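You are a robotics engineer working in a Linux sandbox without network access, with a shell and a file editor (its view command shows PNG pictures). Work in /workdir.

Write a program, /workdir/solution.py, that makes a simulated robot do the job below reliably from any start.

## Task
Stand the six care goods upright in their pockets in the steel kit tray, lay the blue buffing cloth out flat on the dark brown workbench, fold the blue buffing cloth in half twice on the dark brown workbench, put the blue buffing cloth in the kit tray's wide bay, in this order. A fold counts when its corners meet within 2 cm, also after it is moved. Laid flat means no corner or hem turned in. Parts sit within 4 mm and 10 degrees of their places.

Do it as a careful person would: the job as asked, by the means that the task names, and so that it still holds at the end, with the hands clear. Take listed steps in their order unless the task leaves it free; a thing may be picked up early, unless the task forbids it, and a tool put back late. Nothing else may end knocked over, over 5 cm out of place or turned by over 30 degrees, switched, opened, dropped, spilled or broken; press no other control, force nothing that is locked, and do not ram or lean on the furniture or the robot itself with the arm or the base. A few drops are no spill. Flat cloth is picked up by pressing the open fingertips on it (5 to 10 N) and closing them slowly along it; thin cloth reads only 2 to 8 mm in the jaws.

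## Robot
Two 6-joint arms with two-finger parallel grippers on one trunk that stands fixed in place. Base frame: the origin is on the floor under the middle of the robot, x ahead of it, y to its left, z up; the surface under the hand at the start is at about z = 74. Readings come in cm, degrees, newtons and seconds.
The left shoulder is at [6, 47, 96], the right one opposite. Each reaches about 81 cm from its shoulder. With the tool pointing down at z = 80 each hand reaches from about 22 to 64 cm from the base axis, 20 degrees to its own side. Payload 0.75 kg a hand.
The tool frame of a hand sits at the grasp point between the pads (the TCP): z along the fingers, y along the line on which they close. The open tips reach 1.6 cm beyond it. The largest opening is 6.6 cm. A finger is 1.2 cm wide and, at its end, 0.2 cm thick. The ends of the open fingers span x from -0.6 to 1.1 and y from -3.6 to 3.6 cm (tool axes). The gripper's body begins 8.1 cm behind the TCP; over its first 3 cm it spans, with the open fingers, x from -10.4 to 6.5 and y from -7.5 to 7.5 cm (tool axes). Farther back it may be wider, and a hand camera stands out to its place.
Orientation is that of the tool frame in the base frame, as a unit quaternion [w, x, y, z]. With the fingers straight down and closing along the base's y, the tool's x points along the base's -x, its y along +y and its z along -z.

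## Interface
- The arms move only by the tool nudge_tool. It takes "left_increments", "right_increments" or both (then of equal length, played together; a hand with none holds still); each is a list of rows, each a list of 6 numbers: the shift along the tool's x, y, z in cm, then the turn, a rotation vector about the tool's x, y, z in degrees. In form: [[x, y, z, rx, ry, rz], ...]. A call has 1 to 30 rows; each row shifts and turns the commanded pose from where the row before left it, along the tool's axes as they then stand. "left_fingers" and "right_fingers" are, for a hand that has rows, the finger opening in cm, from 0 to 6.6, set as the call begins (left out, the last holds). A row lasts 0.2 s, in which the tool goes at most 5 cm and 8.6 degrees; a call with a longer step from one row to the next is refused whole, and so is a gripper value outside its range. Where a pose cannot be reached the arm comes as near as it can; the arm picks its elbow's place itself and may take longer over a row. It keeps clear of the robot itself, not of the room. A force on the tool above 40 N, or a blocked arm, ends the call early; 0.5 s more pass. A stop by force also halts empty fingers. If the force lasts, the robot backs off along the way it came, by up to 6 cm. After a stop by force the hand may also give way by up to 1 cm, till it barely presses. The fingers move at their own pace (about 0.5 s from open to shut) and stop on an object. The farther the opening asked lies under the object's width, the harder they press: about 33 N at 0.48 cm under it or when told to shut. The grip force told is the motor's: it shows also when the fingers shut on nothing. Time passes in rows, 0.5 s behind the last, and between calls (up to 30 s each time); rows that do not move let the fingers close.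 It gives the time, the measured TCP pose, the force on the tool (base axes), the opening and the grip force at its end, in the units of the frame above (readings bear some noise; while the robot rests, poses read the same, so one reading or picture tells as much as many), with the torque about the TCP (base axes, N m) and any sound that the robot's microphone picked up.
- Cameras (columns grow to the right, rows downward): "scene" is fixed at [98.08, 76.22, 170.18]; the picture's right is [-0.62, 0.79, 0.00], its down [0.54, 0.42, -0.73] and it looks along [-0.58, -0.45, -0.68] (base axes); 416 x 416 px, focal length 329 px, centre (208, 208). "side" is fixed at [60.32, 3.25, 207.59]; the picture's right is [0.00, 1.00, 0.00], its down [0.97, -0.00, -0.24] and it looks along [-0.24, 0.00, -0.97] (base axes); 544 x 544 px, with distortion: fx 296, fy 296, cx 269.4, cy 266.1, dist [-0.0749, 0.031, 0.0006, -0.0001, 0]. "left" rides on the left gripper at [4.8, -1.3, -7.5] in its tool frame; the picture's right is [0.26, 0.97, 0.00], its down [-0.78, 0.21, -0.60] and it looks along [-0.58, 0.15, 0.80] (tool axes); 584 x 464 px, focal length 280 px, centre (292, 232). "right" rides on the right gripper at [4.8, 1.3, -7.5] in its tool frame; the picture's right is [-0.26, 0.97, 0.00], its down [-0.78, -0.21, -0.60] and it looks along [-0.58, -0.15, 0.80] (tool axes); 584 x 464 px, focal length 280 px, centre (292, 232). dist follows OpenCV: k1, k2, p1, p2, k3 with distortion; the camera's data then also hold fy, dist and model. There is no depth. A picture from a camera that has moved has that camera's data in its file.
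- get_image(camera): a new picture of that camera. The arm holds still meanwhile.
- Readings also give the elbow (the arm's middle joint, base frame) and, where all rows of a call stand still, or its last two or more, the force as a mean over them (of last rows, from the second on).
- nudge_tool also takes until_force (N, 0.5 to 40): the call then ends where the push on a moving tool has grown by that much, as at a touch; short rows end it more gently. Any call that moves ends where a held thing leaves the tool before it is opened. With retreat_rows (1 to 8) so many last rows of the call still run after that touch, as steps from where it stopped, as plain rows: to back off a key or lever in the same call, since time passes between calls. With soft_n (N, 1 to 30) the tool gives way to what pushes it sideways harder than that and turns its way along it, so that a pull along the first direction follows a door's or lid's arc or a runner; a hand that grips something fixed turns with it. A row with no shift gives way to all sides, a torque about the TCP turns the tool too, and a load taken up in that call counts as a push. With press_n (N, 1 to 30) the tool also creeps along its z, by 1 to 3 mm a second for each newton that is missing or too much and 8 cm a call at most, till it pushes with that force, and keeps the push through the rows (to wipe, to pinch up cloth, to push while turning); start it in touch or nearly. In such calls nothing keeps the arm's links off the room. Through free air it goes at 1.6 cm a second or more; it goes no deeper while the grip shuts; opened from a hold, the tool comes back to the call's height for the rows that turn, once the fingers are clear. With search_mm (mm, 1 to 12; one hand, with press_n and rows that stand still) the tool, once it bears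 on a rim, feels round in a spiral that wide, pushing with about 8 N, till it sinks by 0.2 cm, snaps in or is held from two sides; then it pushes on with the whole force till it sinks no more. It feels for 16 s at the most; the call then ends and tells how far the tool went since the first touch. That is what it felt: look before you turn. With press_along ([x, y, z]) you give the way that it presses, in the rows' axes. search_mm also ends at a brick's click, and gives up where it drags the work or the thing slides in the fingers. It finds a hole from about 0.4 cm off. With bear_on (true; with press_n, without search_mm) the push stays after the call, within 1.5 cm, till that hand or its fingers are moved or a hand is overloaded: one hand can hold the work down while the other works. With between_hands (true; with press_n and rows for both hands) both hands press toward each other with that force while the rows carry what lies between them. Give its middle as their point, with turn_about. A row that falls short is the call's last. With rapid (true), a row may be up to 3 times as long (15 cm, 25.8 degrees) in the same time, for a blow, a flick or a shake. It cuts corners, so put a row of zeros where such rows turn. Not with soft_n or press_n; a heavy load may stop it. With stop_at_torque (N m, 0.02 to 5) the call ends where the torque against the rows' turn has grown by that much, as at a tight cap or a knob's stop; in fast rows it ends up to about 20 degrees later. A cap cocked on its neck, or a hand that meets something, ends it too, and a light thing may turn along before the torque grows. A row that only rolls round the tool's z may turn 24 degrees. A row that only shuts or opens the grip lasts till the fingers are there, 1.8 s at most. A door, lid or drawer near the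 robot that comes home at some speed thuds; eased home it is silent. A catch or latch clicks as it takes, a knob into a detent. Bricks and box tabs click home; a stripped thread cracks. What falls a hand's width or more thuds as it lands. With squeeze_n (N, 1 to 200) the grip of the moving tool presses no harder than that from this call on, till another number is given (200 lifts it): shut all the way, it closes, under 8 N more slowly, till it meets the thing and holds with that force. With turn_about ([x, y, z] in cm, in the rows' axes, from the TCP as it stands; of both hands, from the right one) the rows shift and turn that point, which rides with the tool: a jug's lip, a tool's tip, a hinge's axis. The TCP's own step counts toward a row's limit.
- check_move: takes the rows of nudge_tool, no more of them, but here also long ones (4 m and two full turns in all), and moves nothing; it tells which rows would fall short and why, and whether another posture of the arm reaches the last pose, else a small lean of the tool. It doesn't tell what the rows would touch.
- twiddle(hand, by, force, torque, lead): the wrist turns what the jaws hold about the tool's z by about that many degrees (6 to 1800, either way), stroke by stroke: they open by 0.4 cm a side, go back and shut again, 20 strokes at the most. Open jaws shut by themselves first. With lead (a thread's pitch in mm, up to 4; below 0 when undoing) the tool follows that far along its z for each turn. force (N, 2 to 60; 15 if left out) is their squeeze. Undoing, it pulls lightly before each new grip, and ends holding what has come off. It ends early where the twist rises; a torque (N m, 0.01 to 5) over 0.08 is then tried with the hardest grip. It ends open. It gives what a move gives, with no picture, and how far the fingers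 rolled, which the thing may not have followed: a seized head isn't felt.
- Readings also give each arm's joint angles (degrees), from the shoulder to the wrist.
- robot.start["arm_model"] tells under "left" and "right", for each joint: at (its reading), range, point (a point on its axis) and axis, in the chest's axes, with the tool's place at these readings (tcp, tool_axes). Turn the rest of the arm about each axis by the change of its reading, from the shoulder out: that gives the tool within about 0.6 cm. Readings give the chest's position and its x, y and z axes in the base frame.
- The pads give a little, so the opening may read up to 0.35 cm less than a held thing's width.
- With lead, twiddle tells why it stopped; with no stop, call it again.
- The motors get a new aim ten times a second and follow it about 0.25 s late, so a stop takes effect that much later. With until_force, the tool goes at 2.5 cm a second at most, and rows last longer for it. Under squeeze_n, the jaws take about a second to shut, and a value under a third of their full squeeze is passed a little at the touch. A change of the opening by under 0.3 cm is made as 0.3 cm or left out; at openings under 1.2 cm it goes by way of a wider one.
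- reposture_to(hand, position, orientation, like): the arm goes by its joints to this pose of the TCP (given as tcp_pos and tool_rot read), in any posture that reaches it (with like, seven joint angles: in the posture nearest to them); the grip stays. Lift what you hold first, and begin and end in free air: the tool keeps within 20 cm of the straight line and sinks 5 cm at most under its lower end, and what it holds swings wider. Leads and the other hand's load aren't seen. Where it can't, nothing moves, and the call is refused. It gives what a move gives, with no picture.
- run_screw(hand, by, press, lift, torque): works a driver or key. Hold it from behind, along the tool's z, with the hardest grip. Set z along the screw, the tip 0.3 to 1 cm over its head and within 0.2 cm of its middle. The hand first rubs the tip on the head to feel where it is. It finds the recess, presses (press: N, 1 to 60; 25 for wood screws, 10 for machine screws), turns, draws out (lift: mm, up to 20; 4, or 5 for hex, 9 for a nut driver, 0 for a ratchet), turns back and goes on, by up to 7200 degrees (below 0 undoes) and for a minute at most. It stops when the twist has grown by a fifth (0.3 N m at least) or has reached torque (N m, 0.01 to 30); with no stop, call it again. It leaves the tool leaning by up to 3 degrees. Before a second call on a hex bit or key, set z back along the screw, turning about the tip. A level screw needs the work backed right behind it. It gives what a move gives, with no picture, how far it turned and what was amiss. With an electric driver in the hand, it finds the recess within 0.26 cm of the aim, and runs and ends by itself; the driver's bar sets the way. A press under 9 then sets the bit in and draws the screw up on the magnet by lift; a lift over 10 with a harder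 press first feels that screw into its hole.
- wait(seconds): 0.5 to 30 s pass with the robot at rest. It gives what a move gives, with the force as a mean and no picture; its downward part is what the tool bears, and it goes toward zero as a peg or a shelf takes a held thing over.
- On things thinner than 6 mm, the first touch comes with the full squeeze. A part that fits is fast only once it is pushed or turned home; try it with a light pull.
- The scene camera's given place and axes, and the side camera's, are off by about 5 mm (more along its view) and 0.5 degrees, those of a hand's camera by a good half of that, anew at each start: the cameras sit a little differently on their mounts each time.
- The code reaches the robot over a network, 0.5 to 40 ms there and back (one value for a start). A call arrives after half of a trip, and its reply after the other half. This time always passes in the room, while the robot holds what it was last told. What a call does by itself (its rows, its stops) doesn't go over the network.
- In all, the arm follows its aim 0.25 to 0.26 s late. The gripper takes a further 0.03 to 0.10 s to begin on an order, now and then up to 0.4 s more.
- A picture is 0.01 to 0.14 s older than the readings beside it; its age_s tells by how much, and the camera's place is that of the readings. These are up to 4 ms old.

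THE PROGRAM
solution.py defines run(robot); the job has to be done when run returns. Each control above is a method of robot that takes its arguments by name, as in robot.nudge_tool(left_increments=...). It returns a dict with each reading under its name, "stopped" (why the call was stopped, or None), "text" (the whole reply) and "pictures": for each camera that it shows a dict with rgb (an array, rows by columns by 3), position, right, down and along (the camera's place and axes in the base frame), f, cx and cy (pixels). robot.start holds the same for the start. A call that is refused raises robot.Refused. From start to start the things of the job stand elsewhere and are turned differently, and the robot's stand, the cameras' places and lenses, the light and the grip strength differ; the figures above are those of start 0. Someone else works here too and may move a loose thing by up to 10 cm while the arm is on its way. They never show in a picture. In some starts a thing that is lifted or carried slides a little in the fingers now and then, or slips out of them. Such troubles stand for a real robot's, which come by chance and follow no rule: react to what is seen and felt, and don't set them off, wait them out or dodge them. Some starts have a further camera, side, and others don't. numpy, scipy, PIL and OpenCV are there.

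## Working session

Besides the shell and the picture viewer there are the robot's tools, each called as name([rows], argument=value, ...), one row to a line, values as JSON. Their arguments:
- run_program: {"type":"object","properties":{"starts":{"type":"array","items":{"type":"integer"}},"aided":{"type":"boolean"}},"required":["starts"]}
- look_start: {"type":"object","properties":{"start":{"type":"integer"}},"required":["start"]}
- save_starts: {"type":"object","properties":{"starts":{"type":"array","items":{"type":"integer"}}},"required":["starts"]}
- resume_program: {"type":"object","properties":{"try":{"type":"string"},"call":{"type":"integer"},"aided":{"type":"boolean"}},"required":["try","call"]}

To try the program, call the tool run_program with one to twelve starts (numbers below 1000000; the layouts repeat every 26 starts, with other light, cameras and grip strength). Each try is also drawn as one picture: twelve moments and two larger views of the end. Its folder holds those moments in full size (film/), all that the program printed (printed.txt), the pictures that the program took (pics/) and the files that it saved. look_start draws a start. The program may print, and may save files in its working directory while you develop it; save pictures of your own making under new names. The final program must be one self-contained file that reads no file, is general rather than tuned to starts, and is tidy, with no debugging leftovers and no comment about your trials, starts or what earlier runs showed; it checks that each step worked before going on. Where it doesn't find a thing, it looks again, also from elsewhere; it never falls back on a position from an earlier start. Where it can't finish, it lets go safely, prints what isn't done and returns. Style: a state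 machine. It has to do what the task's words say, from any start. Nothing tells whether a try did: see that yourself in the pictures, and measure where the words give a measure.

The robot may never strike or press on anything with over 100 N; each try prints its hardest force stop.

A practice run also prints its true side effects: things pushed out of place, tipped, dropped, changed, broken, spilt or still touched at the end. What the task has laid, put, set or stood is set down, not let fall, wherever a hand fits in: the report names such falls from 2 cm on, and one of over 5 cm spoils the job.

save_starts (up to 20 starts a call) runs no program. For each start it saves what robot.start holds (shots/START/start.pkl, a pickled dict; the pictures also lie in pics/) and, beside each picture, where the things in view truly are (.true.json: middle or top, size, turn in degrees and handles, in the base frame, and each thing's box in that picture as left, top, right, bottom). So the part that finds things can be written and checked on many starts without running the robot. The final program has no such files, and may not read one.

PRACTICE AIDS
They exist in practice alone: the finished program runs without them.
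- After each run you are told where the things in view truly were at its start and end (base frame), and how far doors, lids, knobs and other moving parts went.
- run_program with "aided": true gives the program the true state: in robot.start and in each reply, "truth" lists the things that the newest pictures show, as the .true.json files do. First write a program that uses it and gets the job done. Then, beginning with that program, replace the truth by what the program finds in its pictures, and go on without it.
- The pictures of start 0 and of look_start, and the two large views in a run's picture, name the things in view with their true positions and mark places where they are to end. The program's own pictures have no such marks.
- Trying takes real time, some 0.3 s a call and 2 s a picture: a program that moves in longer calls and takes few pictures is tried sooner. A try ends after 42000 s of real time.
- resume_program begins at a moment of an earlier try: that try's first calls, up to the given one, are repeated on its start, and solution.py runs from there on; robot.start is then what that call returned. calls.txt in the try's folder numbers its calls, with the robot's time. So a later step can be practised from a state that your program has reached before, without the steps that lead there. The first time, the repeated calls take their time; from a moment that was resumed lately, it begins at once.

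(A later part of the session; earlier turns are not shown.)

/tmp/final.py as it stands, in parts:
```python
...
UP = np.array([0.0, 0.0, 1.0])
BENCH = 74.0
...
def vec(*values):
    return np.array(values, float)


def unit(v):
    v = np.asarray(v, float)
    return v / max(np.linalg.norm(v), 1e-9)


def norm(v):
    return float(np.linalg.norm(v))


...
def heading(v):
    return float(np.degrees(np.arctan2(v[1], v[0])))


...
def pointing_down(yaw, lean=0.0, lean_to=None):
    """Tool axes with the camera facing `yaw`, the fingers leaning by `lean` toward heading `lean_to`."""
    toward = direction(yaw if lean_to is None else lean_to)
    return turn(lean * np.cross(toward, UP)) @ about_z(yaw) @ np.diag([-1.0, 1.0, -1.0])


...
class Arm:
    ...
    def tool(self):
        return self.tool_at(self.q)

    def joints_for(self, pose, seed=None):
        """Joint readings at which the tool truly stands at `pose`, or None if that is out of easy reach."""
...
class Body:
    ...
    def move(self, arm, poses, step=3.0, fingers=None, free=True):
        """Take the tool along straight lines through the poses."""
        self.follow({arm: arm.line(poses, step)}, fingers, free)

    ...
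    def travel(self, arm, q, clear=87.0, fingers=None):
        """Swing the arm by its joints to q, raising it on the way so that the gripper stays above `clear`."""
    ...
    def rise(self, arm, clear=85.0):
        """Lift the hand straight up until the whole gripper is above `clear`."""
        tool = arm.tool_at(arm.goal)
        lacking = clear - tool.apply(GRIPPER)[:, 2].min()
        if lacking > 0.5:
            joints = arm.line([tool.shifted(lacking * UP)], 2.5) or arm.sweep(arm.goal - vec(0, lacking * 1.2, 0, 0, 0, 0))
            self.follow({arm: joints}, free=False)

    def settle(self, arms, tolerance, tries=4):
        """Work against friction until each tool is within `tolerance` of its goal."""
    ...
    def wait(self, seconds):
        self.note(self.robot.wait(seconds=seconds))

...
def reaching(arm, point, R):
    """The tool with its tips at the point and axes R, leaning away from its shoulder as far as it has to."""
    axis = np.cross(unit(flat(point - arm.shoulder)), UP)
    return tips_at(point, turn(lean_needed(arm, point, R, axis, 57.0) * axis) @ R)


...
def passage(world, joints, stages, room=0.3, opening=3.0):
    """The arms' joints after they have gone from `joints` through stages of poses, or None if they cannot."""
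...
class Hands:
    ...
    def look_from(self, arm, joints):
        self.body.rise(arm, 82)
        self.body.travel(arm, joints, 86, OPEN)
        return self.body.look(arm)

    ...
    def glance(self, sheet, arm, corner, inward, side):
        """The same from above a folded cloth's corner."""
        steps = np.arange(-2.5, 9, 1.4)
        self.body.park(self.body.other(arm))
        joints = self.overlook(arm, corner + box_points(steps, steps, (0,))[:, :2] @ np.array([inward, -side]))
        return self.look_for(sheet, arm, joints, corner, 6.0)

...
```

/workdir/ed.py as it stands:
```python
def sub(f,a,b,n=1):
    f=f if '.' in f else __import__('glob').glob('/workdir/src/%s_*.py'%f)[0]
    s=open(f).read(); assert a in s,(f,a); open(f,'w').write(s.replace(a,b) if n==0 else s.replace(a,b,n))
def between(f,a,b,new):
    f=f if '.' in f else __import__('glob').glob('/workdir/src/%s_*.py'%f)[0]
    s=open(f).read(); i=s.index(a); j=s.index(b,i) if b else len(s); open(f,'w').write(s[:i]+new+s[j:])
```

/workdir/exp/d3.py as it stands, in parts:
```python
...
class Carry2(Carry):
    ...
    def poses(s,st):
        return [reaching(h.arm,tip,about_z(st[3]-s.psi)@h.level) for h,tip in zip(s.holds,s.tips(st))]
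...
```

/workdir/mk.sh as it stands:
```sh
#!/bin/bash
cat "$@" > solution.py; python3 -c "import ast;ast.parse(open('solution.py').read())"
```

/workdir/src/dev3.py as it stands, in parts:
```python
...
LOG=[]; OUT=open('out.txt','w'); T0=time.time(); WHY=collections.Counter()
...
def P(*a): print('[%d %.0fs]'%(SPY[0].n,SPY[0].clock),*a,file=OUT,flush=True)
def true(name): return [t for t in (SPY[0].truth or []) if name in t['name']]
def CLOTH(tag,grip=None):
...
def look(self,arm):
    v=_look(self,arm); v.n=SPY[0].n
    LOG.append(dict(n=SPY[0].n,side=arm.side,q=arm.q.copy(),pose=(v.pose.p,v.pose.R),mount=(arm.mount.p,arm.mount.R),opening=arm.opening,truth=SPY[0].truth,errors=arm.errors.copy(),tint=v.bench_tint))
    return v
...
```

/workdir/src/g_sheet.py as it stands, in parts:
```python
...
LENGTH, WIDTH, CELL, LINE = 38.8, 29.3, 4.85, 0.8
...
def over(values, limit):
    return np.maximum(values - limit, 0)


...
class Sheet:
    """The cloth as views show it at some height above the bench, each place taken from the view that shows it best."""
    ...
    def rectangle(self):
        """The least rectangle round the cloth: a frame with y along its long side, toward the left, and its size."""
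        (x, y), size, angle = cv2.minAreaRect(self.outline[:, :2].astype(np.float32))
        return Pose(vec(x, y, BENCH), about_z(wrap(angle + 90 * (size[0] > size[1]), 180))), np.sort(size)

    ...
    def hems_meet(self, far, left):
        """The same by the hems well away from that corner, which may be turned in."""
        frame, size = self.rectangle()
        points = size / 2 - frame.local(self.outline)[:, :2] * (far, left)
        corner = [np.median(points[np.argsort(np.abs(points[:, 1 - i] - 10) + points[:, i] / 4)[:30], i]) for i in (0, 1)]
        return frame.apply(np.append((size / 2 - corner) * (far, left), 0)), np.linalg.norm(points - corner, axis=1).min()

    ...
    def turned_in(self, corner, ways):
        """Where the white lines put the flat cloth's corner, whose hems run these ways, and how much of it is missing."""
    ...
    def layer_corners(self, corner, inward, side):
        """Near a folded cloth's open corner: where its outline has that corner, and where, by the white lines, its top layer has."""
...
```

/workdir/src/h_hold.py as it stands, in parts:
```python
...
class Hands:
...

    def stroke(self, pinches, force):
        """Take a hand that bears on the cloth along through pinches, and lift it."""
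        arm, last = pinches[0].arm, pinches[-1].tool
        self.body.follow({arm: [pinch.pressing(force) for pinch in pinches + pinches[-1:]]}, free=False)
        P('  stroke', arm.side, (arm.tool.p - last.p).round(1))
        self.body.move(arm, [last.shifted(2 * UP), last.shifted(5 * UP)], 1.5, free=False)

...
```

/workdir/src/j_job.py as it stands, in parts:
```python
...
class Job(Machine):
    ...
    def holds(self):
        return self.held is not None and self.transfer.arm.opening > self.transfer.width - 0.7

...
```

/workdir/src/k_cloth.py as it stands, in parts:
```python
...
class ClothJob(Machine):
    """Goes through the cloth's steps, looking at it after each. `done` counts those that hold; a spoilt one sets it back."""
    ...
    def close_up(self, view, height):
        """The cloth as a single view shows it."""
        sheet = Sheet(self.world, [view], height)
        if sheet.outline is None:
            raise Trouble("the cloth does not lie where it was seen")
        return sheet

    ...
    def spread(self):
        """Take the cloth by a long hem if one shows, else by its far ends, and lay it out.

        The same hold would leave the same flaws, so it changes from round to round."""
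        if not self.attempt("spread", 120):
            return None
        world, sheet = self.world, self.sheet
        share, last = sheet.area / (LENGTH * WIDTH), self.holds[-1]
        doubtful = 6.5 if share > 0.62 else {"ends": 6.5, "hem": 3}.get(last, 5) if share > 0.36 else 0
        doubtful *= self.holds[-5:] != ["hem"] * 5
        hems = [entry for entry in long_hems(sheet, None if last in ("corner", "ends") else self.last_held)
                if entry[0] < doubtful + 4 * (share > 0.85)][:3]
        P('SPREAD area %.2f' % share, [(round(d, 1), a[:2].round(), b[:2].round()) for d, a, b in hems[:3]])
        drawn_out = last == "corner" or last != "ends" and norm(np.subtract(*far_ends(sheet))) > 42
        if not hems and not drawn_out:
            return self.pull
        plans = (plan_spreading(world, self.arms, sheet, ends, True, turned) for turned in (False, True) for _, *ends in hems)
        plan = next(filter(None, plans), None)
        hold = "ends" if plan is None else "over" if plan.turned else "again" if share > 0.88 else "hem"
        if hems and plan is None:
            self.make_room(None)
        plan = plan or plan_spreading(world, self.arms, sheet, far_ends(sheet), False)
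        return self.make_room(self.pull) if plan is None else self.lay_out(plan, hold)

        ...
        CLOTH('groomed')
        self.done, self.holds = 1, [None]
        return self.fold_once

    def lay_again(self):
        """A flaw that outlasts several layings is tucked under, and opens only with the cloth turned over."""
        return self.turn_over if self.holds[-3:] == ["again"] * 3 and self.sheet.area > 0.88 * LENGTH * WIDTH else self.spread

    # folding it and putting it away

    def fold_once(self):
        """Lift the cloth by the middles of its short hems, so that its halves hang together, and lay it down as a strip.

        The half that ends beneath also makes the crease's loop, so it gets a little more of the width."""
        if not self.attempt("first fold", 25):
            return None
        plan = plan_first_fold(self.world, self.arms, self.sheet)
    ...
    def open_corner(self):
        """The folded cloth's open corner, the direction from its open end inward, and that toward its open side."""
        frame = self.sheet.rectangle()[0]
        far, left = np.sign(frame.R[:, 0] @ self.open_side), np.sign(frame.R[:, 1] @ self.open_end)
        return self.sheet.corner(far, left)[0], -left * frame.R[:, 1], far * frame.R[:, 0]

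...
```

```bash
cd /workdir && sed -n '/^class Body/,$p' src/c_arm.py; sed -n '/def viewpoints/,/^    def /p' src/c_arm.py; cat ed.py
```

```text
class Body:
    """The robot: moves of one or both arms, grips and pictures."""

    def __init__(self, robot):
        self.robot = robot
        self.left, self.right = Arm("left", robot.start), Arm("right", robot.start)
        self.arms = (self.left, self.right)
        self.fixed_cameras = [name for name in ("side", "scene") if name in robot.start["pictures"]]
        self.bench_tints = {}

    def other(self, arm):
        return self.right if arm is self.left else self.left

    def note(self, reply):
        for arm in self.arms:
            arm.note(reply)

    def synchronise(self, arm, lift=0.0):
        """Make the command a known pose again, close to where the arm stands."""
        for rise in (lift, lift + 1.5, lift + 4.0):
            q = arm.model.inverse(arm.read.shifted(rise * UP), arm.q)
            if q is None:
                continue
            aim = arm.aim_for(q, np.zeros(6))
            pose = arm.model.forward(aim)
            like = np.insert(aim, 2, 0.0).tolist()
            try:
                self.note(self.robot.reposture_to(hand=arm.side, position=pose.p.tolist(),
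                                                  orientation=to_quaternion(pose.R), like=like))
            except self.robot.Refused:
                continue
            arm.command, arm.aim, arm.goal, arm.drift = pose, aim, q, np.zeros(6)
            return
        arm.goal, arm.drift = arm.q.copy(), np.zeros(6)
        arm.aim = arm.aim_for(arm.q, arm.drift)
        arm.command = arm.model.forward(arm.aim)

    def send(self, rows, fingers=None, **options):
        """Play rows, given for each arm, together; raises Slip if a call ends early."""
        length = max(len(own) for own in rows.values())
        for first in range(0, length, 30):
            call = dict(options)
            for arm, own in rows.items():
                call[arm.side + "_increments"] = (own + [[0.0] * 6] * (length - len(own)))[first:first + 30]
                if fingers is not None:
                    call[arm.side + "_fingers"] = float(fingers)
            try:
                reply = self.robot.nudge_tool(**call)
                self.note(reply)
                stopped = reply["stopped"] or next((key for key in reply if "out of reach" in key), None)
            except self.robot.Refused as refusal:
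                stopped = str(refusal)
            if stopped:
                for arm in rows:
                    self.synchronise(arm, 0.5)
                raise Slip(stopped)

    def follow(self, joints, fingers=None, free=True, **options):
        """Take each arm along its list of joint readings."""
        if any(path is None for path in joints.values()):
            raise Trouble("the hand cannot go there")
        before = {arm: arm.q for arm in joints}
        self.send({arm: arm.rows_along(path) for arm, path in joints.items()}, fingers, **options)
        if free:
            for arm in joints:
                arm.learn_give(np.abs(arm.q - before[arm]) > 1.5)

    def move(self, arm, poses, step=3.0, fingers=None, free=True):
        """Take the tool along straight lines through the poses."""
        self.follow({arm: arm.line(poses, step)}, fingers, free)

    def move_both(self, poses, step=3.0, fingers=None, free=True):
        """Take several tools along straight lines through their poses, in step with each other."""
        joints = {arm: [arm.goal] for arm in poses}
        for stage in zip(*poses.values()):
            count = max(arm.pieces(arm.tool_at(joints[arm][-1]), pose, step) for arm, pose in zip(poses, stage))
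            for arm, pose in zip(poses, stage):
                part = arm.line([pose], step, count, joints[arm][-1])
                if part is None:
                    raise Trouble("the %s hand cannot go there" % arm.side)
                joints[arm] += part
        self.follow({arm: path[1:] for arm, path in joints.items()}, fingers, free)

    def travel(self, arm, q, clear=87.0, fingers=None):
        """Swing the arm by its joints to q, raising it on the way so that the gripper stays above `clear`."""
        if q is None:
            raise Trouble("the %s hand cannot go there" % arm.side)
        lowest = lambda joints: arm.tool_at(joints).apply(GRIPPER)[:, 2].min()
        clear = min(clear, lowest(arm.goal) - 0.3, lowest(q) - 0.3)
        for raised in (0, 6, 12, 18, 26, 36):
            middle = (arm.goal + q) / 2 - vec(0, raised, 0, 0, 0, 0)
            path = arm.sweep(middle) + arm.sweep(q, middle) if raised else arm.sweep(q)
            if min(lowest(joints) for joints in path) >= clear:
                break
        self.follow({arm: path}, fingers)

    def park(self, arm):
        """Take the hand up and out to its own side."""
        pose = Pose(vec(24, 66 * arm.sign, 106), pointing_down(45 * arm.sign))
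        if norm(arm.tool.p - pose.p) > 5:
            self.rise(arm)
            self.travel(arm, arm.joints_for(pose, np.zeros(6)))

    def rise(self, arm, clear=85.0):
        """Lift the hand straight up until the whole gripper is above `clear`."""
        tool = arm.tool_at(arm.goal)
        lacking = clear - tool.apply(GRIPPER)[:, 2].min()
        if lacking > 0.5:
            joints = arm.line([tool.shifted(lacking * UP)], 2.5) or arm.sweep(arm.goal - vec(0, lacking * 1.2, 0, 0, 0, 0))
            self.follow({arm: joints}, free=False)

    def settle(self, arms, tolerance, tries=4):
        """Work against friction until each tool is within `tolerance` of its goal."""
        for _ in range(tries):
            rows = {}
            for arm in arms:
                miss = arm.goal - arm.q
                if norm(arm.tool.apply([0, 0, 3]) - arm.tool_at(arm.goal).apply([0, 0, 3])) > tolerance:
                    turned = (np.abs(miss) > 0.12) & (miss * arm.drift < 0)
                    wanted = np.where(turned, np.sign(miss), arm.drift)
                    aim = arm.aim + np.clip(miss, -3, 3) * 0.9 + 0.6 * arm.give[:, 1] * (wanted - arm.drift)
                    arm.drift = wanted
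                    rows[arm] = [arm.row_to(aim)]
            if not rows:
                return
            self.send(rows)

    def fingers(self, arms, opening, **options):
        """Open or shut the fingers, with the joints eased first so that the jolt does not move them on."""
        for arm in arms:
            arm.drift = np.zeros(6)
        self.send({arm: [arm.row_to(arm.aim_for(arm.goal, arm.drift))] for arm in arms})
        self.set_fingers(arms, opening, **options)

    def set_fingers(self, arms, opening, **options):
        self.send({arm: [[0.0] * 6] for arm in arms}, opening, **options)

    def wait(self, seconds):
        self.note(self.robot.wait(seconds=seconds))

    def picture(self, camera):
        view = View(self.robot.get_image(camera=camera)["pictures"][camera])
        tints = self.bench_tints.setdefault(camera, [])
        if len(tints) < 12:
            tints += [tint for tint in [view.measure_bench()] if tint is not None]
        if tints:
            view.bench_tint = np.median(tints, axis=0)
        return view

    def look(self, arm):
        """A picture from a hand's camera at its calibrated pose, with the fingers masked."""
        view = self.picture(arm.side)
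        view.q = arm.q.copy()
        view.pose = arm.camera_at(arm.q)[0]
        tool = arm.tool
        for side in (-1, 1):
            view.hide(tool.apply(finger_points(side, arm.opening)), 18 if arm.mount is arm.given_mount else 6)
        return view


def fit_mount(arm, views):
    """The camera's true place on the gripper, from the open fingers' outline in several pictures."""
    view = copy.copy(views[0])
    brightest = np.percentile([v.shade for v in views], 80, axis=0).astype(np.float32)
    points, tangents, outward = finger_edges(OPEN)
    fault = np.zeros(6)
    for reach in (24, 14, 8, 4, 3):
        view.pose = arm.given_mount.moved(fault)
        pixels, normals = view.normals(points, tangents, outward)
        steps, values = profiles(brightest, pixels, normals, reach + 1)
        offsets, found = peaks(steps[1:-1], values[:, 2:] - values[:, :-2], 0.05, 0.4, np.diff(np.exp(values))[:, 1:])
        edges = pixels + offsets[:, None] * normals

        def misses(x):
            seen = view.pixels(arm.given_mount.moved(x).local(points))
            return ((seen - edges) * normals).sum(1)[found] / (reach / 4)

        fault = robust_fit(misses, fault, spread(0.3, 0.3, 0.4, 0.3, 0.3, 0.3))[0]
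    return arm.given_mount.moved(fault)
    def viewpoints(self, point, distances, clear=85.0):
        """Joints at which the camera looks at a point from behind the fingers, the nearest and steepest first."""
        outward = heading(point - self.shoulder)
        for distance, yaw, lean in itertools.product(distances, (0, -50, 50, -100, 100), (0, 12, 24, -15)):
            R = pointing_down(outward + yaw, lean)
            tool = Pose(point - R @ self.mount.apply(distance * unit((0, -0.28, 1))), R)
            q = self.joints_for(tool, np.zeros(6))
            if q is not None and tool.apply(GRIPPER)[:, 2].min() > clear and tool.p[0] > 22:
                yield q

    # sag and friction

    def loads(self, q):
def sub(f,a,b,n=1):
    f=f if '.' in f else __import__('glob').glob('/workdir/src/%s_*.py'%f)[0]
    s=open(f).read(); assert a in s,(f,a); open(f,'w').write(s.replace(a,b) if n==0 else s.replace(a,b,n))
def between(f,a,b,new):
    f=f if '.' in f else __import__('glob').glob('/workdir/src/%s_*.py'%f)[0]
    s=open(f).read(); i=s.index(a); j=s.index(b,i) if b else len(s); open(f,'w').write(s[:i]+new+s[j:])
```

```bash
cd /workdir && cp -r src bak/src_182 && python3 - <<'E'
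from ed import *
sub('h','''    def stroke(self, pinches, force):''','''    def pat(self, world, arm, corner, inward, seconds):
        """Push a corner that may stand up outward with the shut fingertips, and hold it down."""
        body = self.body
        for yaw in heading(corner - arm.shoulder) + vec(0, 45, -45, 90, -90, 135, -135):
            above, *poses = (reaching(arm, corner + inside * inward + height * UP, pointing_down(yaw))
                             for inside, height in ((2.9, 6), (2.9, 1.0), (0.7, 0.6), (0.7, -0.4), (0.7, 5)))
            joints = arm.joints_for(above, np.zeros(6))
            if joints is not None and passage(world, {arm: joints}, [[pose] for pose in poses], 0.3, 1.0):
                body.rise(arm, 82)
                body.travel(arm, joints, 84, 0.8)
                for pose in poses[:2]:
                    body.move(arm, [pose], 1.2, free=False)
                    body.settle([arm], 0.22)
                body.move(arm, poses[2:3], 0.4, free=False)
                P('  pat', arm.side, (arm.tool.p - poses[2].p).round(1), arm.force[2])
                for part in seconds:
                    body.wait(part)
                body.move(arm, poses[3:], 1.5, free=False)
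                return
        P('  no pat')

    def stroke(self, pinches, force):''')
sub('k','"again" if share > 0.88 else "hem"','"again" if share > 0.8 else "hem"')
between('k','    def lay_again(self):','    # folding it','''    def lay_again(self):
        """A flaw that outlasts a laying is tucked under, and opens only with the cloth turned over."""
        return self.turn_over if self.holds[-1] == "again" and self.sheet.area > 0.8 * LENGTH * WIDTH else self.spread

''')
E
cat > exp/pat.py <<'E'

def true_z(job,arm,view,corner,tag):
    job.hands.look_from(arm,view.q); LOG[-1].update(tag=tag,at=corner)
    t=true('blue')
    if not t: return 0
    c=np.array(t[0]['own_corners'])+GAUGE[0]; d=np.linalg.norm((c-corner)[:,:2],axis=1)
    if (d<6).sum()>2:
        P('LAB',tag,'z',(c[:,2]-BENCH).round(1),'max %.1f'%spatial.distance.pdist(c).max()); LOG[-1]['note']='%.1f'%np.ptp(c[:,2]); return np.ptp(c[:,2])-0.6
    i=d.argmin(); P('LAB',tag,'corner',i,'z %.1f'%(c[i,2]-BENCH),(c[i]-corner)[:2].round(1)); LOG[-1]['note']='%.1f'%(c[i,2]-BENCH)
    return c[i,2]-BENCH if d[i]<5 else 0
def lab_pat(job,arm,view,corner,inward):
    if true_z(job,arm,view,corner,'first')<0.6: return False
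    for seconds in ([],[10],[30,30]):
        job.hands.pat(job.world,arm,corner,inward,seconds)
        true_z(job,arm,view,corner,'pat%d'%sum(seconds)); job.body.wait(8)
        if true_z(job,arm,view,corner,'later')<0.45: break
    return True
def groom(self):
    frame=self.sheet.rectangle()[0]; bad=False
    t=TRUTH[1] if TRUTH else None
    for arm,far in itertools.product(sorted(self.arms,key=lambda arm:norm(arm.tool.p-frame.p)),(1,-1)):
        corner,ways=self.sheet.hems_meet(far,arm.sign)[0],-(frame.R[:,:2]*(far,arm.sign)).T
        view,shift=self.hands.glance(self.sheet,arm,corner,ways[0],-ways[1])
        corner,missing=self.close_up(view,0.15).turned_in(corner+shift,ways)
        P('  corner',arm.side,far,'missing %.2f'%missing); LOG[-1].update(tag='set',at=corner+3*unit(ways.sum(0)),note='%.1f'%missing)
        if missing<2.2 and lab_pat(self,arm,view,corner,unit(ways.sum(0))):
            corner,missing=self.close_up(self.body.look(arm),0.15).turned_in(corner,ways); P('  corner after missing %.2f'%missing)
        bad|=missing>1.38
    if bad or not self.flatish: return self.lay_again()
    CLOTH('groomed')
    self.done,self.holds=1,[None]
    return self.fold_once
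ClothJob.groom=groom
_decide2=ClothJob.decide
def decide(s):
    r=_decide2(s); s.flatish=r.__name__=='groom'
    if r.__name__ in('spread','turn_over') and TRUTH and TRUTH[1]['lies_open']>0.9 and max(c[2] for c in TRUTH[1]['own_corners'])>BENCH+0.9 and s.attempts['lab']<2:
        s.attempts['lab']+=1; return s.groom
    if r.__name__=='stow' or s.attempts['second fold']>s.attempts['lab2'] and TRUTH and TRUTH[0][-1]<4:
        s.attempts['lab2']=s.attempts['second fold']
        target=s.open_corner(); view,shift=s.hands.glance(s.sheet,s.left,*target)
        top=Sheet(s.world,[view],0.6).layer_corners(target[0]+shift,*target[1:])[-1]
        lab_pat(s,s.left,view,top+0.6*UP,unit(target[1]-target[2]))
        if spatial.distance.pdist(true('blue')[0]['own_corners']).max()<2.6: s.done=3; r=s.stow
    return r
ClothJob.decide=decide
_check_bay=ClothJob.check_bay
def check_bay(s):
    r=_check_bay(s)
    if s.sheet.outline is not None:
        target=s.open_corner(); top=s.sheet.layer_corners(*target)[-1]
        lab_pat(s,s.left,s.body.look(s.left),top+1.0*UP,unit(target[1]-target[2]))
    return r
ClothJob.check_bay=check_bay
E
echo "goods=0,gate=0,again=1,real=2400" > opts.txt; ./mk.sh src/[a-k]_*.py src/dev3.py exp/pat.py; cat src/j_job.py
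```

```text
# ---------------------------------------------------------------- the job

# x, y, z, heading of the camera, lean
SURVEY_POSES = ((42, 20, 106, -25, 20), (40, 50, 106, 10, 20), (40, 8, 108, -90, 10), (34, 8, 108, -150, -15))
MORE_SURVEY_POSES = ((50, 35, 104, 0, 10), (36, 50, 106, -90, 0), (40, 20, 106, 90, 0), (36, 30, 106, 180, -10))
RIGHT_POSES = ((40, -12, 104, 45, 0), (36, -25, 102, -40, -10), (40, -14, 102, 140, 0), (44, -4, 100, 30, 30),
               (34, -18, 106, -110, 0))


class Machine:
    """A state machine. Each state is a method that returns the next one; after trouble, `recover` names it."""

    def __init__(self):
        self.attempts = collections.Counter()

    def run(self, state):
        while state:
            try:
                state = state()
            except Exception as trouble:
                print("Trouble in step '%s': %s" % (state.__name__, trouble))
                state = self.recover(state)

    def attempt(self, what, limit):
        """Count a try at something; false once it has been tried too often."""
        self.attempts[what] += 1
        return self.attempts[what] <= limit


class Job(Machine):
    """Gets to know the bench and the arms, and stands the goods in their pockets."""

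    def __init__(self, robot):
        super().__init__()
        self.body = Body(robot)
        self.left, self.right = self.body.arms
        self.calibration = self.world = self.grain = self.blank = None
        self.transfer = self.held = None

    def visit(self, arm, poses):
        """Look from those of the poses, all high above the bench, that are in reach."""
        views = []
        for x, y, z, yaw, lean in poses:
            q = arm.joints_for(Pose([x, y, z], pointing_down(yaw, lean)), np.zeros(6))
            if q is not None:
                self.body.travel(arm, q, fingers=OPEN)
                views.append(self.body.look(arm))
        return views

    # getting to know the bench and the arms

    def wake(self):
        for arm in self.body.arms:
            self.body.synchronise(arm)
        return self.find_tray

    @staticmethod
    def calibrated(arm):
        return arm.mount is not arm.given_mount

    def guess_tray(self):
        """The tray's rough place by the fixed cameras, or by the left hand's if they do not show it well."""
        for arm in self.body.arms:
            self.body.park(arm)
        guesses = [search_tray(self.body.picture(camera)) for camera in self.body.fixed_cameras]
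        if max(score for score, _ in guesses) < 0.3 or not self.attempt("tray by the fixed cameras", 2):
            self.attempts["tray by the fixed cameras"] = 0
            guesses = [search_tray(view) for view in self.visit(self.left, MORE_SURVEY_POSES)]
        return max(guesses, key=lambda guess: guess[0])[1]

    def find_tray(self):
        for arm in self.body.arms:
            arm.errors[:] = 0
        self.calibration = Calibration(self.body.arms, self.guess_tray())
        return self.calibrate_left

    def calibrate_left(self):
        """Learn the left arm's faults from how it sees the tray from several sides."""
        arm, calibration = self.left, self.calibration
        self.blank = self.body.look(arm)
        views, options, good = [self.blank], calibration.viewpoints(arm, self.blank), 0
        while good < 5:
            if not options or len(views) > good + 3:
                raise Trouble("the tray is not where it was seen")
            q, _ = options.pop(int(np.argmax([calibration.gain(arm, *option) for option in options])))
            self.body.travel(arm, q, fingers=OPEN)
            views.append(self.body.look(arm))
            align_view(views[-1], calibration.tray)
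            share, information = fit_view(views[-1], calibration.tray)
            good += share > 0.7 and calibration.add(arm, views[-1], information)
        arm.mount = fit_mount(arm, views)
        self.world = World(calibration.tray)
        return self.survey

    def calibrate_right(self):
        """Learn the right arm's faults from the bench's mottle, as the left hand's camera charted it."""
        arm = self.right
        self.body.park(self.left)
        views, good = self.visit(arm, RIGHT_POSES), 0
        for view in views:
            view.pose = arm.camera_at(view.q)[0]
            matches, information = fit_to_bench(view, self.grain)
            good += matches >= 12 and self.calibration.add(arm, view, information, of_tray=False)
        if good < 3:
            raise Trouble("the right hand's camera does not know the bench again")
        arm.mount = fit_mount(arm, views)
        self.body.park(arm)
        return self.choose

    def locate_tray(self):
        """Look at the whole tray with the empty left hand, and find it anew if it has been moved. Returns the view."""
        arm, world = self.left, self.world
        self.body.park(self.right)
        for tries in range(4):
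            places = list(itertools.islice(arm.viewpoints(world.tray.apply([STRIP / 2, 0, FOAM]), (28, 33, 38), 87), 8))
            if not places:
                break
            self.body.travel(arm, places[tries * 3 % len(places)], fingers=OPEN)
            view = self.body.look(arm)
            world.tray_touched()
            if world.track_tray(view):
                return view
            world.move_tray(search_tray(view, world.tray.p[:2] - 34, world.tray.p[:2] + 34)[1])
            world.tray_touched(3)
            if world.track_tray(view):
                return view
            world.move_tray(self.guess_tray())
        raise Trouble("the tray is not found")

    # the goods

    def seated(self, view, pocket):
        """How well a view shows a good standing in its pocket, from 0 to 1."""
        thing = self.world.in_pocket(pocket)
        miss = thing.pose.twist_to(thing.fit(view, np.eye(3), (0.2, 0.2, 0.4, 2, 2, 2), 0.5).pose)
        P('  seated', pocket, '%.2f %.2f' % (thing.score, thing.sharpness), miss)
        return thing.score * (norm(miss[:2]) < 0.7 and miss[2] < 0.6 and norm(miss[3:5]) < 9)

    def occupant(self, views, pocket):
        """The good that the views show at a pocket: seated in it, or loose and caught on its edge; or None."""
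        world, thing = self.world, self.world.in_pocket(pocket, True)
        views = [world.unblocked(view, thing) for view in views]
        views = [view for view in views if view.shows(view.project(thing.points[thing.points[:, 2] > FOAM])).mean() > 0.5][:3]
        scores = [self.seated(view, pocket) for view in views]
        if views and min(scores) < 0.8:
            for view in views:
                tilted = caught(thing, view)
                rivals = [tilted.at(tilted.pose).fit(other, np.eye(3), (0.2, 0.2, 0.4, 2, 2, 2), 0.5).score for other in views]
                P('  caught', np.round(rivals, 2), thing.pose.twist_to(tilted.pose))
                if tilted.pose.R[2, 2] < 0.985 and np.mean(rivals) > max(np.mean(scores) + 0.1, 0.6):
                    return Thing(thing.kind, tilted.pose)
        least = 0.3 if any(other.pocket == pocket and other.checked for other in world.things) else 0.62
        return thing if max(scores, default=0) > least else None

    def identify(self, views):
        """Work out from the views which goods stand in their pockets and where the others are."""
        world = self.world
        world.things = list(filter(None, [self.occupant(views, pocket) for pocket in range(len(POCKETS))]))
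        for name, kind in KINDS.items():
            placed = [thing for thing in world.things if thing.kind is kind]
            lacking, loose = sum(pocket[0] == name for pocket in POCKETS) - len(placed), []
            for upright in (True, False):
                if sum(thing.score > 0.8 for thing in loose) < lacking:
                    for level, view in itertools.product((BENCH, FLOOR, FOAM), views):
                        loose += spot(view, kind, lambda p: world.on_bench(p) and world.level_at(p) == level, level, upright)
                    loose = distinct([thing for thing in loose if thing.score > 0.6
                                      and all(norm(thing.middle - other.middle) > 3 for other in placed)], views)
            world.things += loose[:lacking]

    def survey(self):
        """Find the tray and all the goods, in their pockets or not."""
        views = [self.locate_tray()] + self.visit(self.left, SURVEY_POSES)
        if self.grain is None:
            grains = [bench_grain(view) for view in views]
            self.grain = sum(grain for grain, _ in grains) / np.maximum(sum(bare for _, bare in grains), 1)
        self.identify(views)
        if len(self.world.things) < len(POCKETS):
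            views += self.visit(self.left, MORE_SURVEY_POSES)
            self.identify(views)
        self.world.chart(views)
        for t in self.world.things: P(t.kind.name, t.pocket, round(t.score, 2), t.middle, round(heading(t.pose.R[:, 0])), t.upright)  #D
        return self.choose if self.calibrated(self.right) else self.calibrate_right

    def choose(self):
        loose = [thing for thing in self.world.things if thing.pocket is None and self.attempts[thing.kind.name] < 14]
        self.transfer = plan_next(self.world, self.body.arms, loose)
        if self.transfer is None:
            done = sum(thing.pocket is not None for thing in self.world.things) == len(POCKETS)
            return None if done or not self.attempt("look for more goods", 2) else self.survey
        self.attempts[self.transfer.thing.kind.name] += 1
        t = self.transfer; P('PLAN', t.thing.kind.name, t.arm.side, 'lean', t.lean, 'askew', t.askew, 'width', t.width, 'pocket', t.pocket, t.thing.middle, '->', t.target.p, 'cost %.1f' % t.cost)  #D
        return self.approach

    def approach(self):
        """Bring the open hand near the thing and look at it closely."""
        transfer, body = self.transfer, self.body
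        arm, thing = transfer.arm, transfer.thing
        body.park(body.other(arm))
        body.rise(arm)
        body.travel(arm, transfer.viewpoint(self.blank), 85, transfer.wide)
        view = body.look(arm)
        before = thing.pose  #D
        others = spot(view, thing.kind, lambda p: norm(p - thing.middle) < 4, thing.points[:, 2].min(), thing.upright)
        thing.refit(view)
        P('  close look %.2f' % thing.score, before.twist_to(thing.pose), [round(o.score, 2) for o in others])
        if others and others[0].score > max(thing.score + 0.03, 0.7):
            thing.pose = others[0].pose
            return self.choose
        if thing.score < 0.55:
            raise Trouble("the %s is not where it was seen" % thing.kind.name)
        if any(arm.joints_for(tool, transfer.joints) is None for tool in transfer.way_in()):
            return self.choose
        return self.grip

    def grip(self):
        """Lower the fingers round the thing, shut them and lift it a little."""
        transfer, body = self.transfer, self.body
        arm, thing = transfer.arm, transfer.thing
        high, standoff, tool = transfer.way_in()
        body.travel(arm, arm.joints_for(high, transfer.joints), 85)
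        body.move(arm, [standoff], 2.0)
        body.settle([arm], 0.4)
        view = body.look(arm)
        P('  standoff %.2f %.2f' % (view.shows(view.project(thing.points)).mean(), thing.agreement(view)))
        if view.shows(view.project(thing.points)).mean() > 0.5 and thing.agreement(view) < 0.35:
            raise Trouble("the %s is not under the hand" % thing.kind.name)
        body.move(arm, [tool], 1.0)
        before = thing.pose  #D
        thing.fit(body.look(arm), np.eye(3), (1, 1, 0.2, 0.3, 0.3, 5 * bool(thing.kind.symmetry) + 0.1), 0.6)
        P('  at grasp %.2f %.2f' % (thing.score, thing.sharpness), before.twist_to(thing.pose), 'tool miss', arm.tool.twist_to(thing.pose @ transfer.approach))
        if thing.score < 0.45:
            raise Trouble("the %s is not between the fingers" % thing.kind.name)
        tool = thing.pose @ transfer.approach
        if norm(arm.tool.p - tool.p) > 0.3 and arm.joints_for(tool) is not None:
            body.move(arm, [tool], 0.6, free=False)
            body.settle([arm], 0.3)
        body.fingers([arm], 0.0, squeeze_n=thing.kind.squeeze)
        P('  gripped', arm.opening, arm.grip, arm.tool.twist_to(tool))
        if not transfer.width - 0.6 < arm.opening < transfer.width + 0.5 + abs(transfer.askew) / 20:
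            raise Trouble("the fingers did not close on the %s" % thing.kind.name)
        if transfer.askew:
            thing.pose = resting(thing.kind, about_z(transfer.askew) @ thing.pose.R, thing.middle[:2]).pose
            return self.release
        self.held = transfer.grasp.inverse()
        body.move(arm, [arm.tool_at(arm.goal).shifted(3.0 * UP)], 1.0, free=False)
        self.look_at_held()
        return self.carry

    def holds(self):
        return self.held is not None and self.transfer.arm.opening > self.transfer.width - 0.7

    def look_at_held(self, pocket=None):
        """Measure how the thing sits in the fingers, also with its foot in a pocket; returns the view."""
        arm, kind = self.transfer.arm, self.transfer.thing.kind
        if not self.holds():
            raise Trouble("the %s has left the fingers" % kind.name)
        view, tool = self.body.look(arm), arm.tool
        thing = Thing(kind, None, pocket).at(tool @ self.held).refit_held(view, tool)
        before = self.held  #D
        if thing.score > 0.45:
            self.held = tool.inverse() @ thing.pose
        LOG[-1]['held'] = (kind.name, thing.pose.p, thing.pose.R)
        P('  held %.2f %.2f' % (thing.score, thing.sharpness), before.twist_to(self.held), arm.opening)
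        view.hide(thing.points, 5)
        return view

    def carry(self):
        transfer = self.transfer
        arm = transfer.arm
        end = (transfer.target @ self.held.inverse()).shifted((3.6 if transfer.pocket is not None else 2.0) * UP)
        joints = arm.line(transfer.path(self.world, arm.tool_at(arm.goal), end, self.held), 2.2)
        if joints is None:
            high = arm.joints_for(end.shifted(6 * UP), np.zeros(6))
            if high is None:
                raise Trouble("the %s hand cannot carry the %s there" % (arm.side, transfer.thing.kind.name))
            self.body.rise(arm, 90)
            self.body.travel(arm, high, 90)
            self.body.move(arm, [end], 2.0)
        else:
            self.body.follow({arm: joints})
        return self.set_down if transfer.pocket is None else self.seat

    def set_down(self):
        """Stand the held thing on the bench."""
        transfer, body = self.transfer, self.body
        arm, kind = transfer.arm, transfer.thing.kind
        self.look_at_held()
        tool = transfer.target @ self.held.inverse()
        if self.world.gaps(tool.apply(gripper_cloud(transfer.width)), transfer.thing).min() < -0.5:
            raise Trouble("the %s has swung round in the fingers" % kind.name)
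        body.move(arm, [tool.shifted(1.0 * UP)], 1.2)
        body.settle([arm], 0.3)
        body.move(arm, [tool.shifted(-0.35 * UP)], 0.4, free=False)
        transfer.thing.pose = resting(kind, transfer.target.R, (arm.tool @ self.held).apply(kind.middle)[:2]).pose
        P('  set down', (arm.tool @ self.held).p, arm.force)
        return self.release

    def seat(self):
        """Line the held thing up over its pocket by sight and ease it in, a corner first.

        Where it catches on the edge, it leans away from there, and the next try goes a little that way."""
        transfer, body, world = self.transfer, self.body, self.world
        arm, place = transfer.arm, world.tray.inverse() @ transfer.target
        tool_for = lambda pose: seat @ pose.shifted(aside) @ self.held.inverse()
        straight = lambda height: tool_for(Pose(height * UP, np.eye(3)))
        height = lambda: seat.local((arm.tool @ self.held).p)[2]
        lean = lambda: flat((seat.inverse() @ arm.tool @ self.held).R[:, 2])
        seat, aside = transfer.target, np.zeros(3)
        for tries in range(5):
            world.tray_touched(1.0 if tries else 0.5)
            sighting = world.track_tray(self.look_at_held())
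            for rise in (7, 12):
                if (not sighting or sighting[1] > 0.12) and arm.joints_for(straight(rise)) is not None:
                    body.move(arm, [straight(rise)], 2.0)
                    sighting = world.track_tray(self.look_at_held()) or sighting
            if not sighting:
                raise Trouble("the tray is not where it was seen")
            seat, transfer.target = sighting[0] @ place, world.tray @ place
            entries = transfer.entries(world, self.held)
            if not entries:
                break
            above, *inward = entries[tries // 2 % len(entries)]
            body.move(arm, [tool_for(above.shifted(0.8 * UP))], 1.6)
            body.move(arm, [tool_for(above)], 0.5)
            sighting = world.track_tray(self.look_at_held()) or sighting
            seat = sighting[0] @ place
            P('  ABOVE', len(entries), turn_of(above.R), (seat.inverse() @ arm.tool @ self.held).twist_to(above), 'doubt %.2f' % sighting[1])
            body.move(arm, [tool_for(inward[0])], 0.3, free=False)
            P('  DIP', (seat.inverse() @ arm.tool @ self.held).twist_to(inward[0]), arm.force)
            body.move(arm, [tool_for(pose) for pose in inward[1:]], 0.35, free=False)
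            self.look_at_held(transfer.pocket)
            P('  UPRIGHT', (seat.inverse() @ arm.tool @ self.held).twist_to(inward[-1]), arm.force)
            if height() < 1.55 and norm(lean()) < 0.17:
                lowest = max(0.05, FOAM + 0.1 - straight(0).apply(finger_points(1, 0))[:, 2].min())
                body.move(arm, [straight(0.7), straight(min(lowest, 0.7))], 0.4, free=False)
                P('  HOME %.2f' % lowest, (seat.inverse() @ arm.tool @ self.held).p, arm.force)
                self.look_at_held(transfer.pocket)
                if height() < lowest + 0.7 and norm(lean()) < 0.17:
                    transfer.thing.pose, transfer.thing.pocket = transfer.target, transfer.pocket
                    return self.release
            if norm(lean()) > 0.12:
                aside = np.clip(aside + 0.22 * unit(lean()), -0.4, 0.4)
            body.move(arm, [arm.tool_at(arm.goal).shifted(2.4 * UP)], 0.6, free=False)
        raise Trouble("the %s does not go into its pocket" % transfer.thing.kind.name)

    def release(self):
        """Let go and back off; what was put in a pocket is checked."""
        transfer, body = self.transfer, self.body
        arm = transfer.arm
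        body.fingers([arm], transfer.wide if transfer.pocket is None else transfer.loose)
        self.held = None
        body.move(arm, [transfer.standoff(arm.tool_at(arm.goal))], 1.2, free=False)
        body.rise(arm)
        if transfer.pocket is not None:
            body.fingers([arm], OPEN)
            close = body.look(arm)
            views = (close, self.locate_tray())
            P('  TRUE', [(t['centre'], t['yaw'], t['tilt']) for t in true(transfer.thing.kind.name)], self.world.tray.p)
            found = self.occupant(views, transfer.pocket)
            if found is None:
                raise Trouble("the %s does not sit in its pocket" % transfer.thing.kind.name)
            self.world.things[self.world.things.index(transfer.thing)] = found
        return self.choose

    def put_aside(self):
        """Stand the held thing somewhere on the bench, or else lay it there, to be taken anew."""
        transfer = copy.copy(self.transfer)
        arm = transfer.arm
        foot = (arm.tool @ self.held).apply(transfer.thing.kind.points)[:, 2].min()
        self.body.move(arm, [arm.tool_at(arm.goal).shifted(max(RIM + 0.4 - foot, 0) * UP)], 0.8, free=False)
        self.look_at_held()
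        transfer.thing.pose, transfer.joints = arm.tool @ self.held, arm.goal
        transfer.grasp = transfer.approach = self.held.inverse()
        R = transfer.thing.pose.R
        for posture in (np.eye(3), turn(np.degrees(np.arcsin(R[2, 2])) * unit(np.cross(UP, R[:, 2]))) @ R):
            plan = plan_standing(self.world, [transfer], posture, self.left.shoulder[:2])
            if plan:
                self.transfer = plan
                return self.carry
        return self.let_down

    def let_down(self):
        """Lower the held thing onto whatever is under it."""
        transfer, held, self.held = self.transfer, self.held, None
        tool = transfer.arm.tool_at(transfer.arm.goal)
        points = tool.apply(np.vstack([gripper_cloud(transfer.width), held.apply(transfer.thing.kind.points)]))
        depth = next(depth for depth in itertools.count(0, 0.3) if self.world.gaps(points - depth * UP, transfer.thing).min() < 0.3)
        self.body.move(transfer.arm, [tool.shifted(-depth * UP)], 1.0, free=False)
        return self.back_off

    # when a step fails

    def recover(self, state):
        going_on = self.attempt("trouble", 30)
        if self.holds():
            return self.put_aside if going_on and state != self.put_aside else self.let_down
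        return self.back_off if going_on else None

    def let_go(self):
        """Open the hand that worked last, and lift both hands clear."""
        self.held = None
        for arm in self.body.arms:
            if arm.tool.p[2] < 90 and self.transfer and arm is self.transfer.arm:
                self.body.fingers([arm], max(arm.opening, self.transfer.loose))
            self.body.rise(arm)

    def back_off(self):
        self.let_go()
        return self.survey if self.world else self.find_tray

    def withdraw(self):
        self.let_go()
        for arm in self.body.arms:
            self.body.park(arm)

    def undone(self):
        filled = [thing.pocket for thing in self.world.things] if self.world else []
        return ["stand the %s in its pocket" % pocket[0] for number, pocket in enumerate(POCKETS) if number not in filled]
```

run_program(starts=[107,109,113,116], aided=true)

```text
start 107: the program ran to its end; ended at 1062 s after 586 calls; force stops 0; side effects: none; picture: runs/183_start107/film.png
truly, at the start (base frame, cm): steel kit tray middle [41.6, 50.3, 75.4], turned 177.0 degrees; polish bottle middle [72.2, 30.2, 78.4], turned -132.0 degrees; wax jar middle [66.9, 23.3, 76.0], turned -173.0 degrees; buffing bar middle [62.7, 61.3, 77.1], turned 64.0 degrees; buffing bar middle [54.7, 25.8, 77.1], turned 13.0 degrees; scouring block middle [67.2, 43.8, 76.3], turned -131.0 degrees; hand brush middle [61.5, 32.6, 76.5], turned -6.0 degrees; blue buffing cloth middle [41.3, 8.2, 76.2], its own corners [[43.1, 2.5, 74.2], [51.8, 2.3, 74.1], [44.2, 1.3, 76.5], [34.8, 19.5, 75.3]], 21% lying open; dark brown workbench top [60.0, -10.5, 74.0], turned -90.0 degrees; kit tray's wide bay top [38.1, 50.5, 74.4], turned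 177.0 degrees
truly, at the end (base frame, cm): steel kit tray middle [41.6, 50.3, 75.4], turned 177.0 degrees; polish bottle middle [72.2, 30.2, 78.4], turned -132.0 degrees; wax jar middle [66.9, 23.3, 76.0], turned -173.0 degrees; buffing bar middle [62.7, 61.3, 77.1], turned 64.0 degrees; buffing bar middle [54.7, 25.8, 77.1], turned 13.0 degrees; scouring block middle [67.2, 43.8, 76.3], turned -131.0 degrees; hand brush middle [61.5, 32.6, 76.5], turned -6.0 degrees; blue buffing cloth middle [41.2, -17.4, 75.0], its own corners [[31.8, -21.5, 75.1], [39.1, -39.0, 74.5], [32.1, -12.4, 74.1], [52.0, 0.0, 74.8]], 44% lying open; dark brown workbench top [60.0, -10.5, 74.0], turned -90.0 degrees; kit tray's wide bay top [38.1, 50.5, 74.4], turned 177.0 degrees

start 109: the program ran to its end; ended at 1169 s after 495 calls; force stops 0; side effects: none; picture: runs/183_start109/film.png
truly, at the start (base frame, cm): steel kit tray middle [43.8, 53.0, 75.4], turned -93.0 degrees; polish bottle middle [76.5, 36.4, 78.4], turned -153.0 degrees; wax jar middle [58.7, 26.1, 76.0], turned -94.0 degrees; buffing bar middle [69.9, 54.2, 77.1], turned -132.0 degrees; buffing bar middle [62.5, 51.3, 77.1], turned -34.0 degrees; scouring block middle [77.9, 61.0, 76.3], turned 30.0 degrees; hand brush middle [67.5, 22.7, 76.5], turned 42.0 degrees; blue buffing cloth middle [46.8, 13.0, 76.6], its own corners [[50.1, 6.7, 74.2], [58.0, 8.9, 74.1], [51.5, 8.3, 76.3], [35.4, 19.1, 74.1]], 19% lying open; dark brown workbench top [65.0, -10.5, 74.0], turned -90.0 degrees; kit tray's wide bay top [43.6, 49.5, 74.4], turned -93.0 degrees
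truly, at the end (base frame, cm): steel kit tray middle [43.8, 53.0, 75.4], turned -93.0 degrees; polish bottle middle [76.5, 36.4, 78.4], turned -153.0 degrees; wax jar middle [58.7, 26.1, 76.0], turned -94.0 degrees; buffing bar middle [69.9, 54.2, 77.1], turned -132.0 degrees; buffing bar middle [62.5, 51.3, 77.1], turned -34.0 degrees; scouring block middle [77.9, 61.0, 76.3], turned 30.0 degrees; hand brush middle [67.5, 22.7, 76.5], turned 42.0 degrees; blue buffing cloth middle [43.7, -13.8, 74.7], its own corners [[53.5, -25.5, 74.1], [54.3, -28.3, 74.3], [40.2, 5.7, 74.1], [42.3, 0.9, 75.8]], 39% lying open; dark brown workbench top [65.0, -10.5, 74.0], turned -90.0 degrees; kit tray's wide bay top [43.6, 49.5, 74.4], turned -93.0 degrees

start 113: the program ran to its end; ended at 1334 s after 750 calls; force stops 0; side effects: none; picture: runs/183_start113/film.png
truly, at the start (base frame, cm): steel kit tray middle [37.7, 30.6, 75.4], turned -90.0 degrees; polish bottle middle [58.1, 51.8, 78.4], turned -51.0 degrees; wax jar middle [66.2, 19.2, 76.0], turned 170.0 degrees; buffing bar middle [59.6, 37.8, 77.1], turned -96.0 degrees; buffing bar middle [75.8, 47.4, 77.1], turned 123.0 degrees; scouring block middle [58.9, 43.6, 76.3], turned 135.0 degrees; hand brush middle [54.4, 17.9, 76.5], turned -58.0 degrees; blue buffing cloth middle [44.3, -0.5, 76.3], its own corners [[46.8, -5.8, 74.1], [55.5, -4.8, 74.1], [48.4, -5.8, 78.7], [31.8, 4.2, 74.1]], 21% lying open; dark brown workbench top [60.0, -20.5, 74.0], turned -90.0 degrees; kit tray's wide bay top [37.6, 27.1, 74.4], turned -90.0 degrees
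truly, at the end (base frame, cm): steel kit tray middle [37.7, 30.6, 75.4], turned -90.0 degrees; polish bottle middle [58.1, 51.8, 78.4], turned -51.0 degrees; wax jar middle [66.2, 19.2, 76.0], turned 170.0 degrees; buffing bar middle [59.6, 37.8, 77.1], turned -96.0 degrees; buffing bar middle [75.8, 47.4, 77.1], turned 123.0 degrees; scouring block middle [58.9, 43.6, 76.3], turned 135.0 degrees; hand brush middle [54.4, 17.9, 76.5], turned -58.0 degrees; blue buffing cloth middle [35.9, -12.8, 75.0], its own corners [[40.7, -36.2, 74.1], [35.2, -18.0, 74.1], [33.0, 1.9, 74.3], [36.3, -3.1, 74.1]], 41% lying open; dark brown workbench top [60.0, -20.5, 74.0], turned -90.0 degrees; kit tray's wide bay top [37.6, 27.1, 74.4], turned -90.0 degrees

start 116: the program ran to its end; ended at 1120 s after 624 calls; force stops 0; side effects: none; picture: runs/183_start116/film.png
truly, at the start (base frame, cm): steel kit tray middle [42.7, 53.8, 75.4], turned 178.0 degrees; polish bottle middle [65.7, 52.1, 78.4], turned 144.0 degrees; wax jar middle [55.4, 26.3, 76.0], turned -40.0 degrees; buffing bar middle [60.6, 62.2, 77.1], turned 110.0 degrees; buffing bar middle [72.5, 29.5, 77.1], turned 23.0 degrees; scouring block middle [58.8, 15.4, 76.3], turned -26.0 degrees; hand brush middle [75.3, 36.9, 76.5], turned -147.0 degrees; blue buffing cloth middle [40.2, 12.0, 76.5], its own corners [[42.5, 6.4, 74.1], [52.0, 7.4, 74.1], [44.3, 7.2, 77.4], [29.4, 20.2, 74.1]], 19% lying open; dark brown workbench top [60.0, -10.5, 74.0], turned -90.0 degrees; kit tray's wide bay top [39.2, 53.9, 74.4], turned 178.0 degrees
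truly, at the end (base frame, cm): steel kit tray middle [42.7, 53.8, 75.4], turned 178.0 degrees; polish bottle middle [65.7, 52.1, 78.4], turned 144.0 degrees; wax jar middle [55.4, 26.3, 76.0], turned -40.0 degrees; buffing bar middle [60.6, 62.2, 77.1], turned 110.0 degrees; buffing bar middle [72.5, 29.5, 77.1], turned 23.0 degrees; scouring block middle [58.8, 15.4, 76.3], turned -26.0 degrees; hand brush middle [75.3, 36.9, 76.5], turned -147.0 degrees; blue buffing cloth middle [47.8, -10.1, 74.7], its own corners [[59.1, 7.7, 74.6], [47.1, 3.3, 74.1], [31.6, -18.1, 74.1], [56.0, -31.1, 75.3]], 61% lying open; dark brown workbench top [60.0, -10.5, 74.0], turned -90.0 degrees; kit tray's wide bay top [39.2, 53.9, 74.4], turned 178.0 degrees
```

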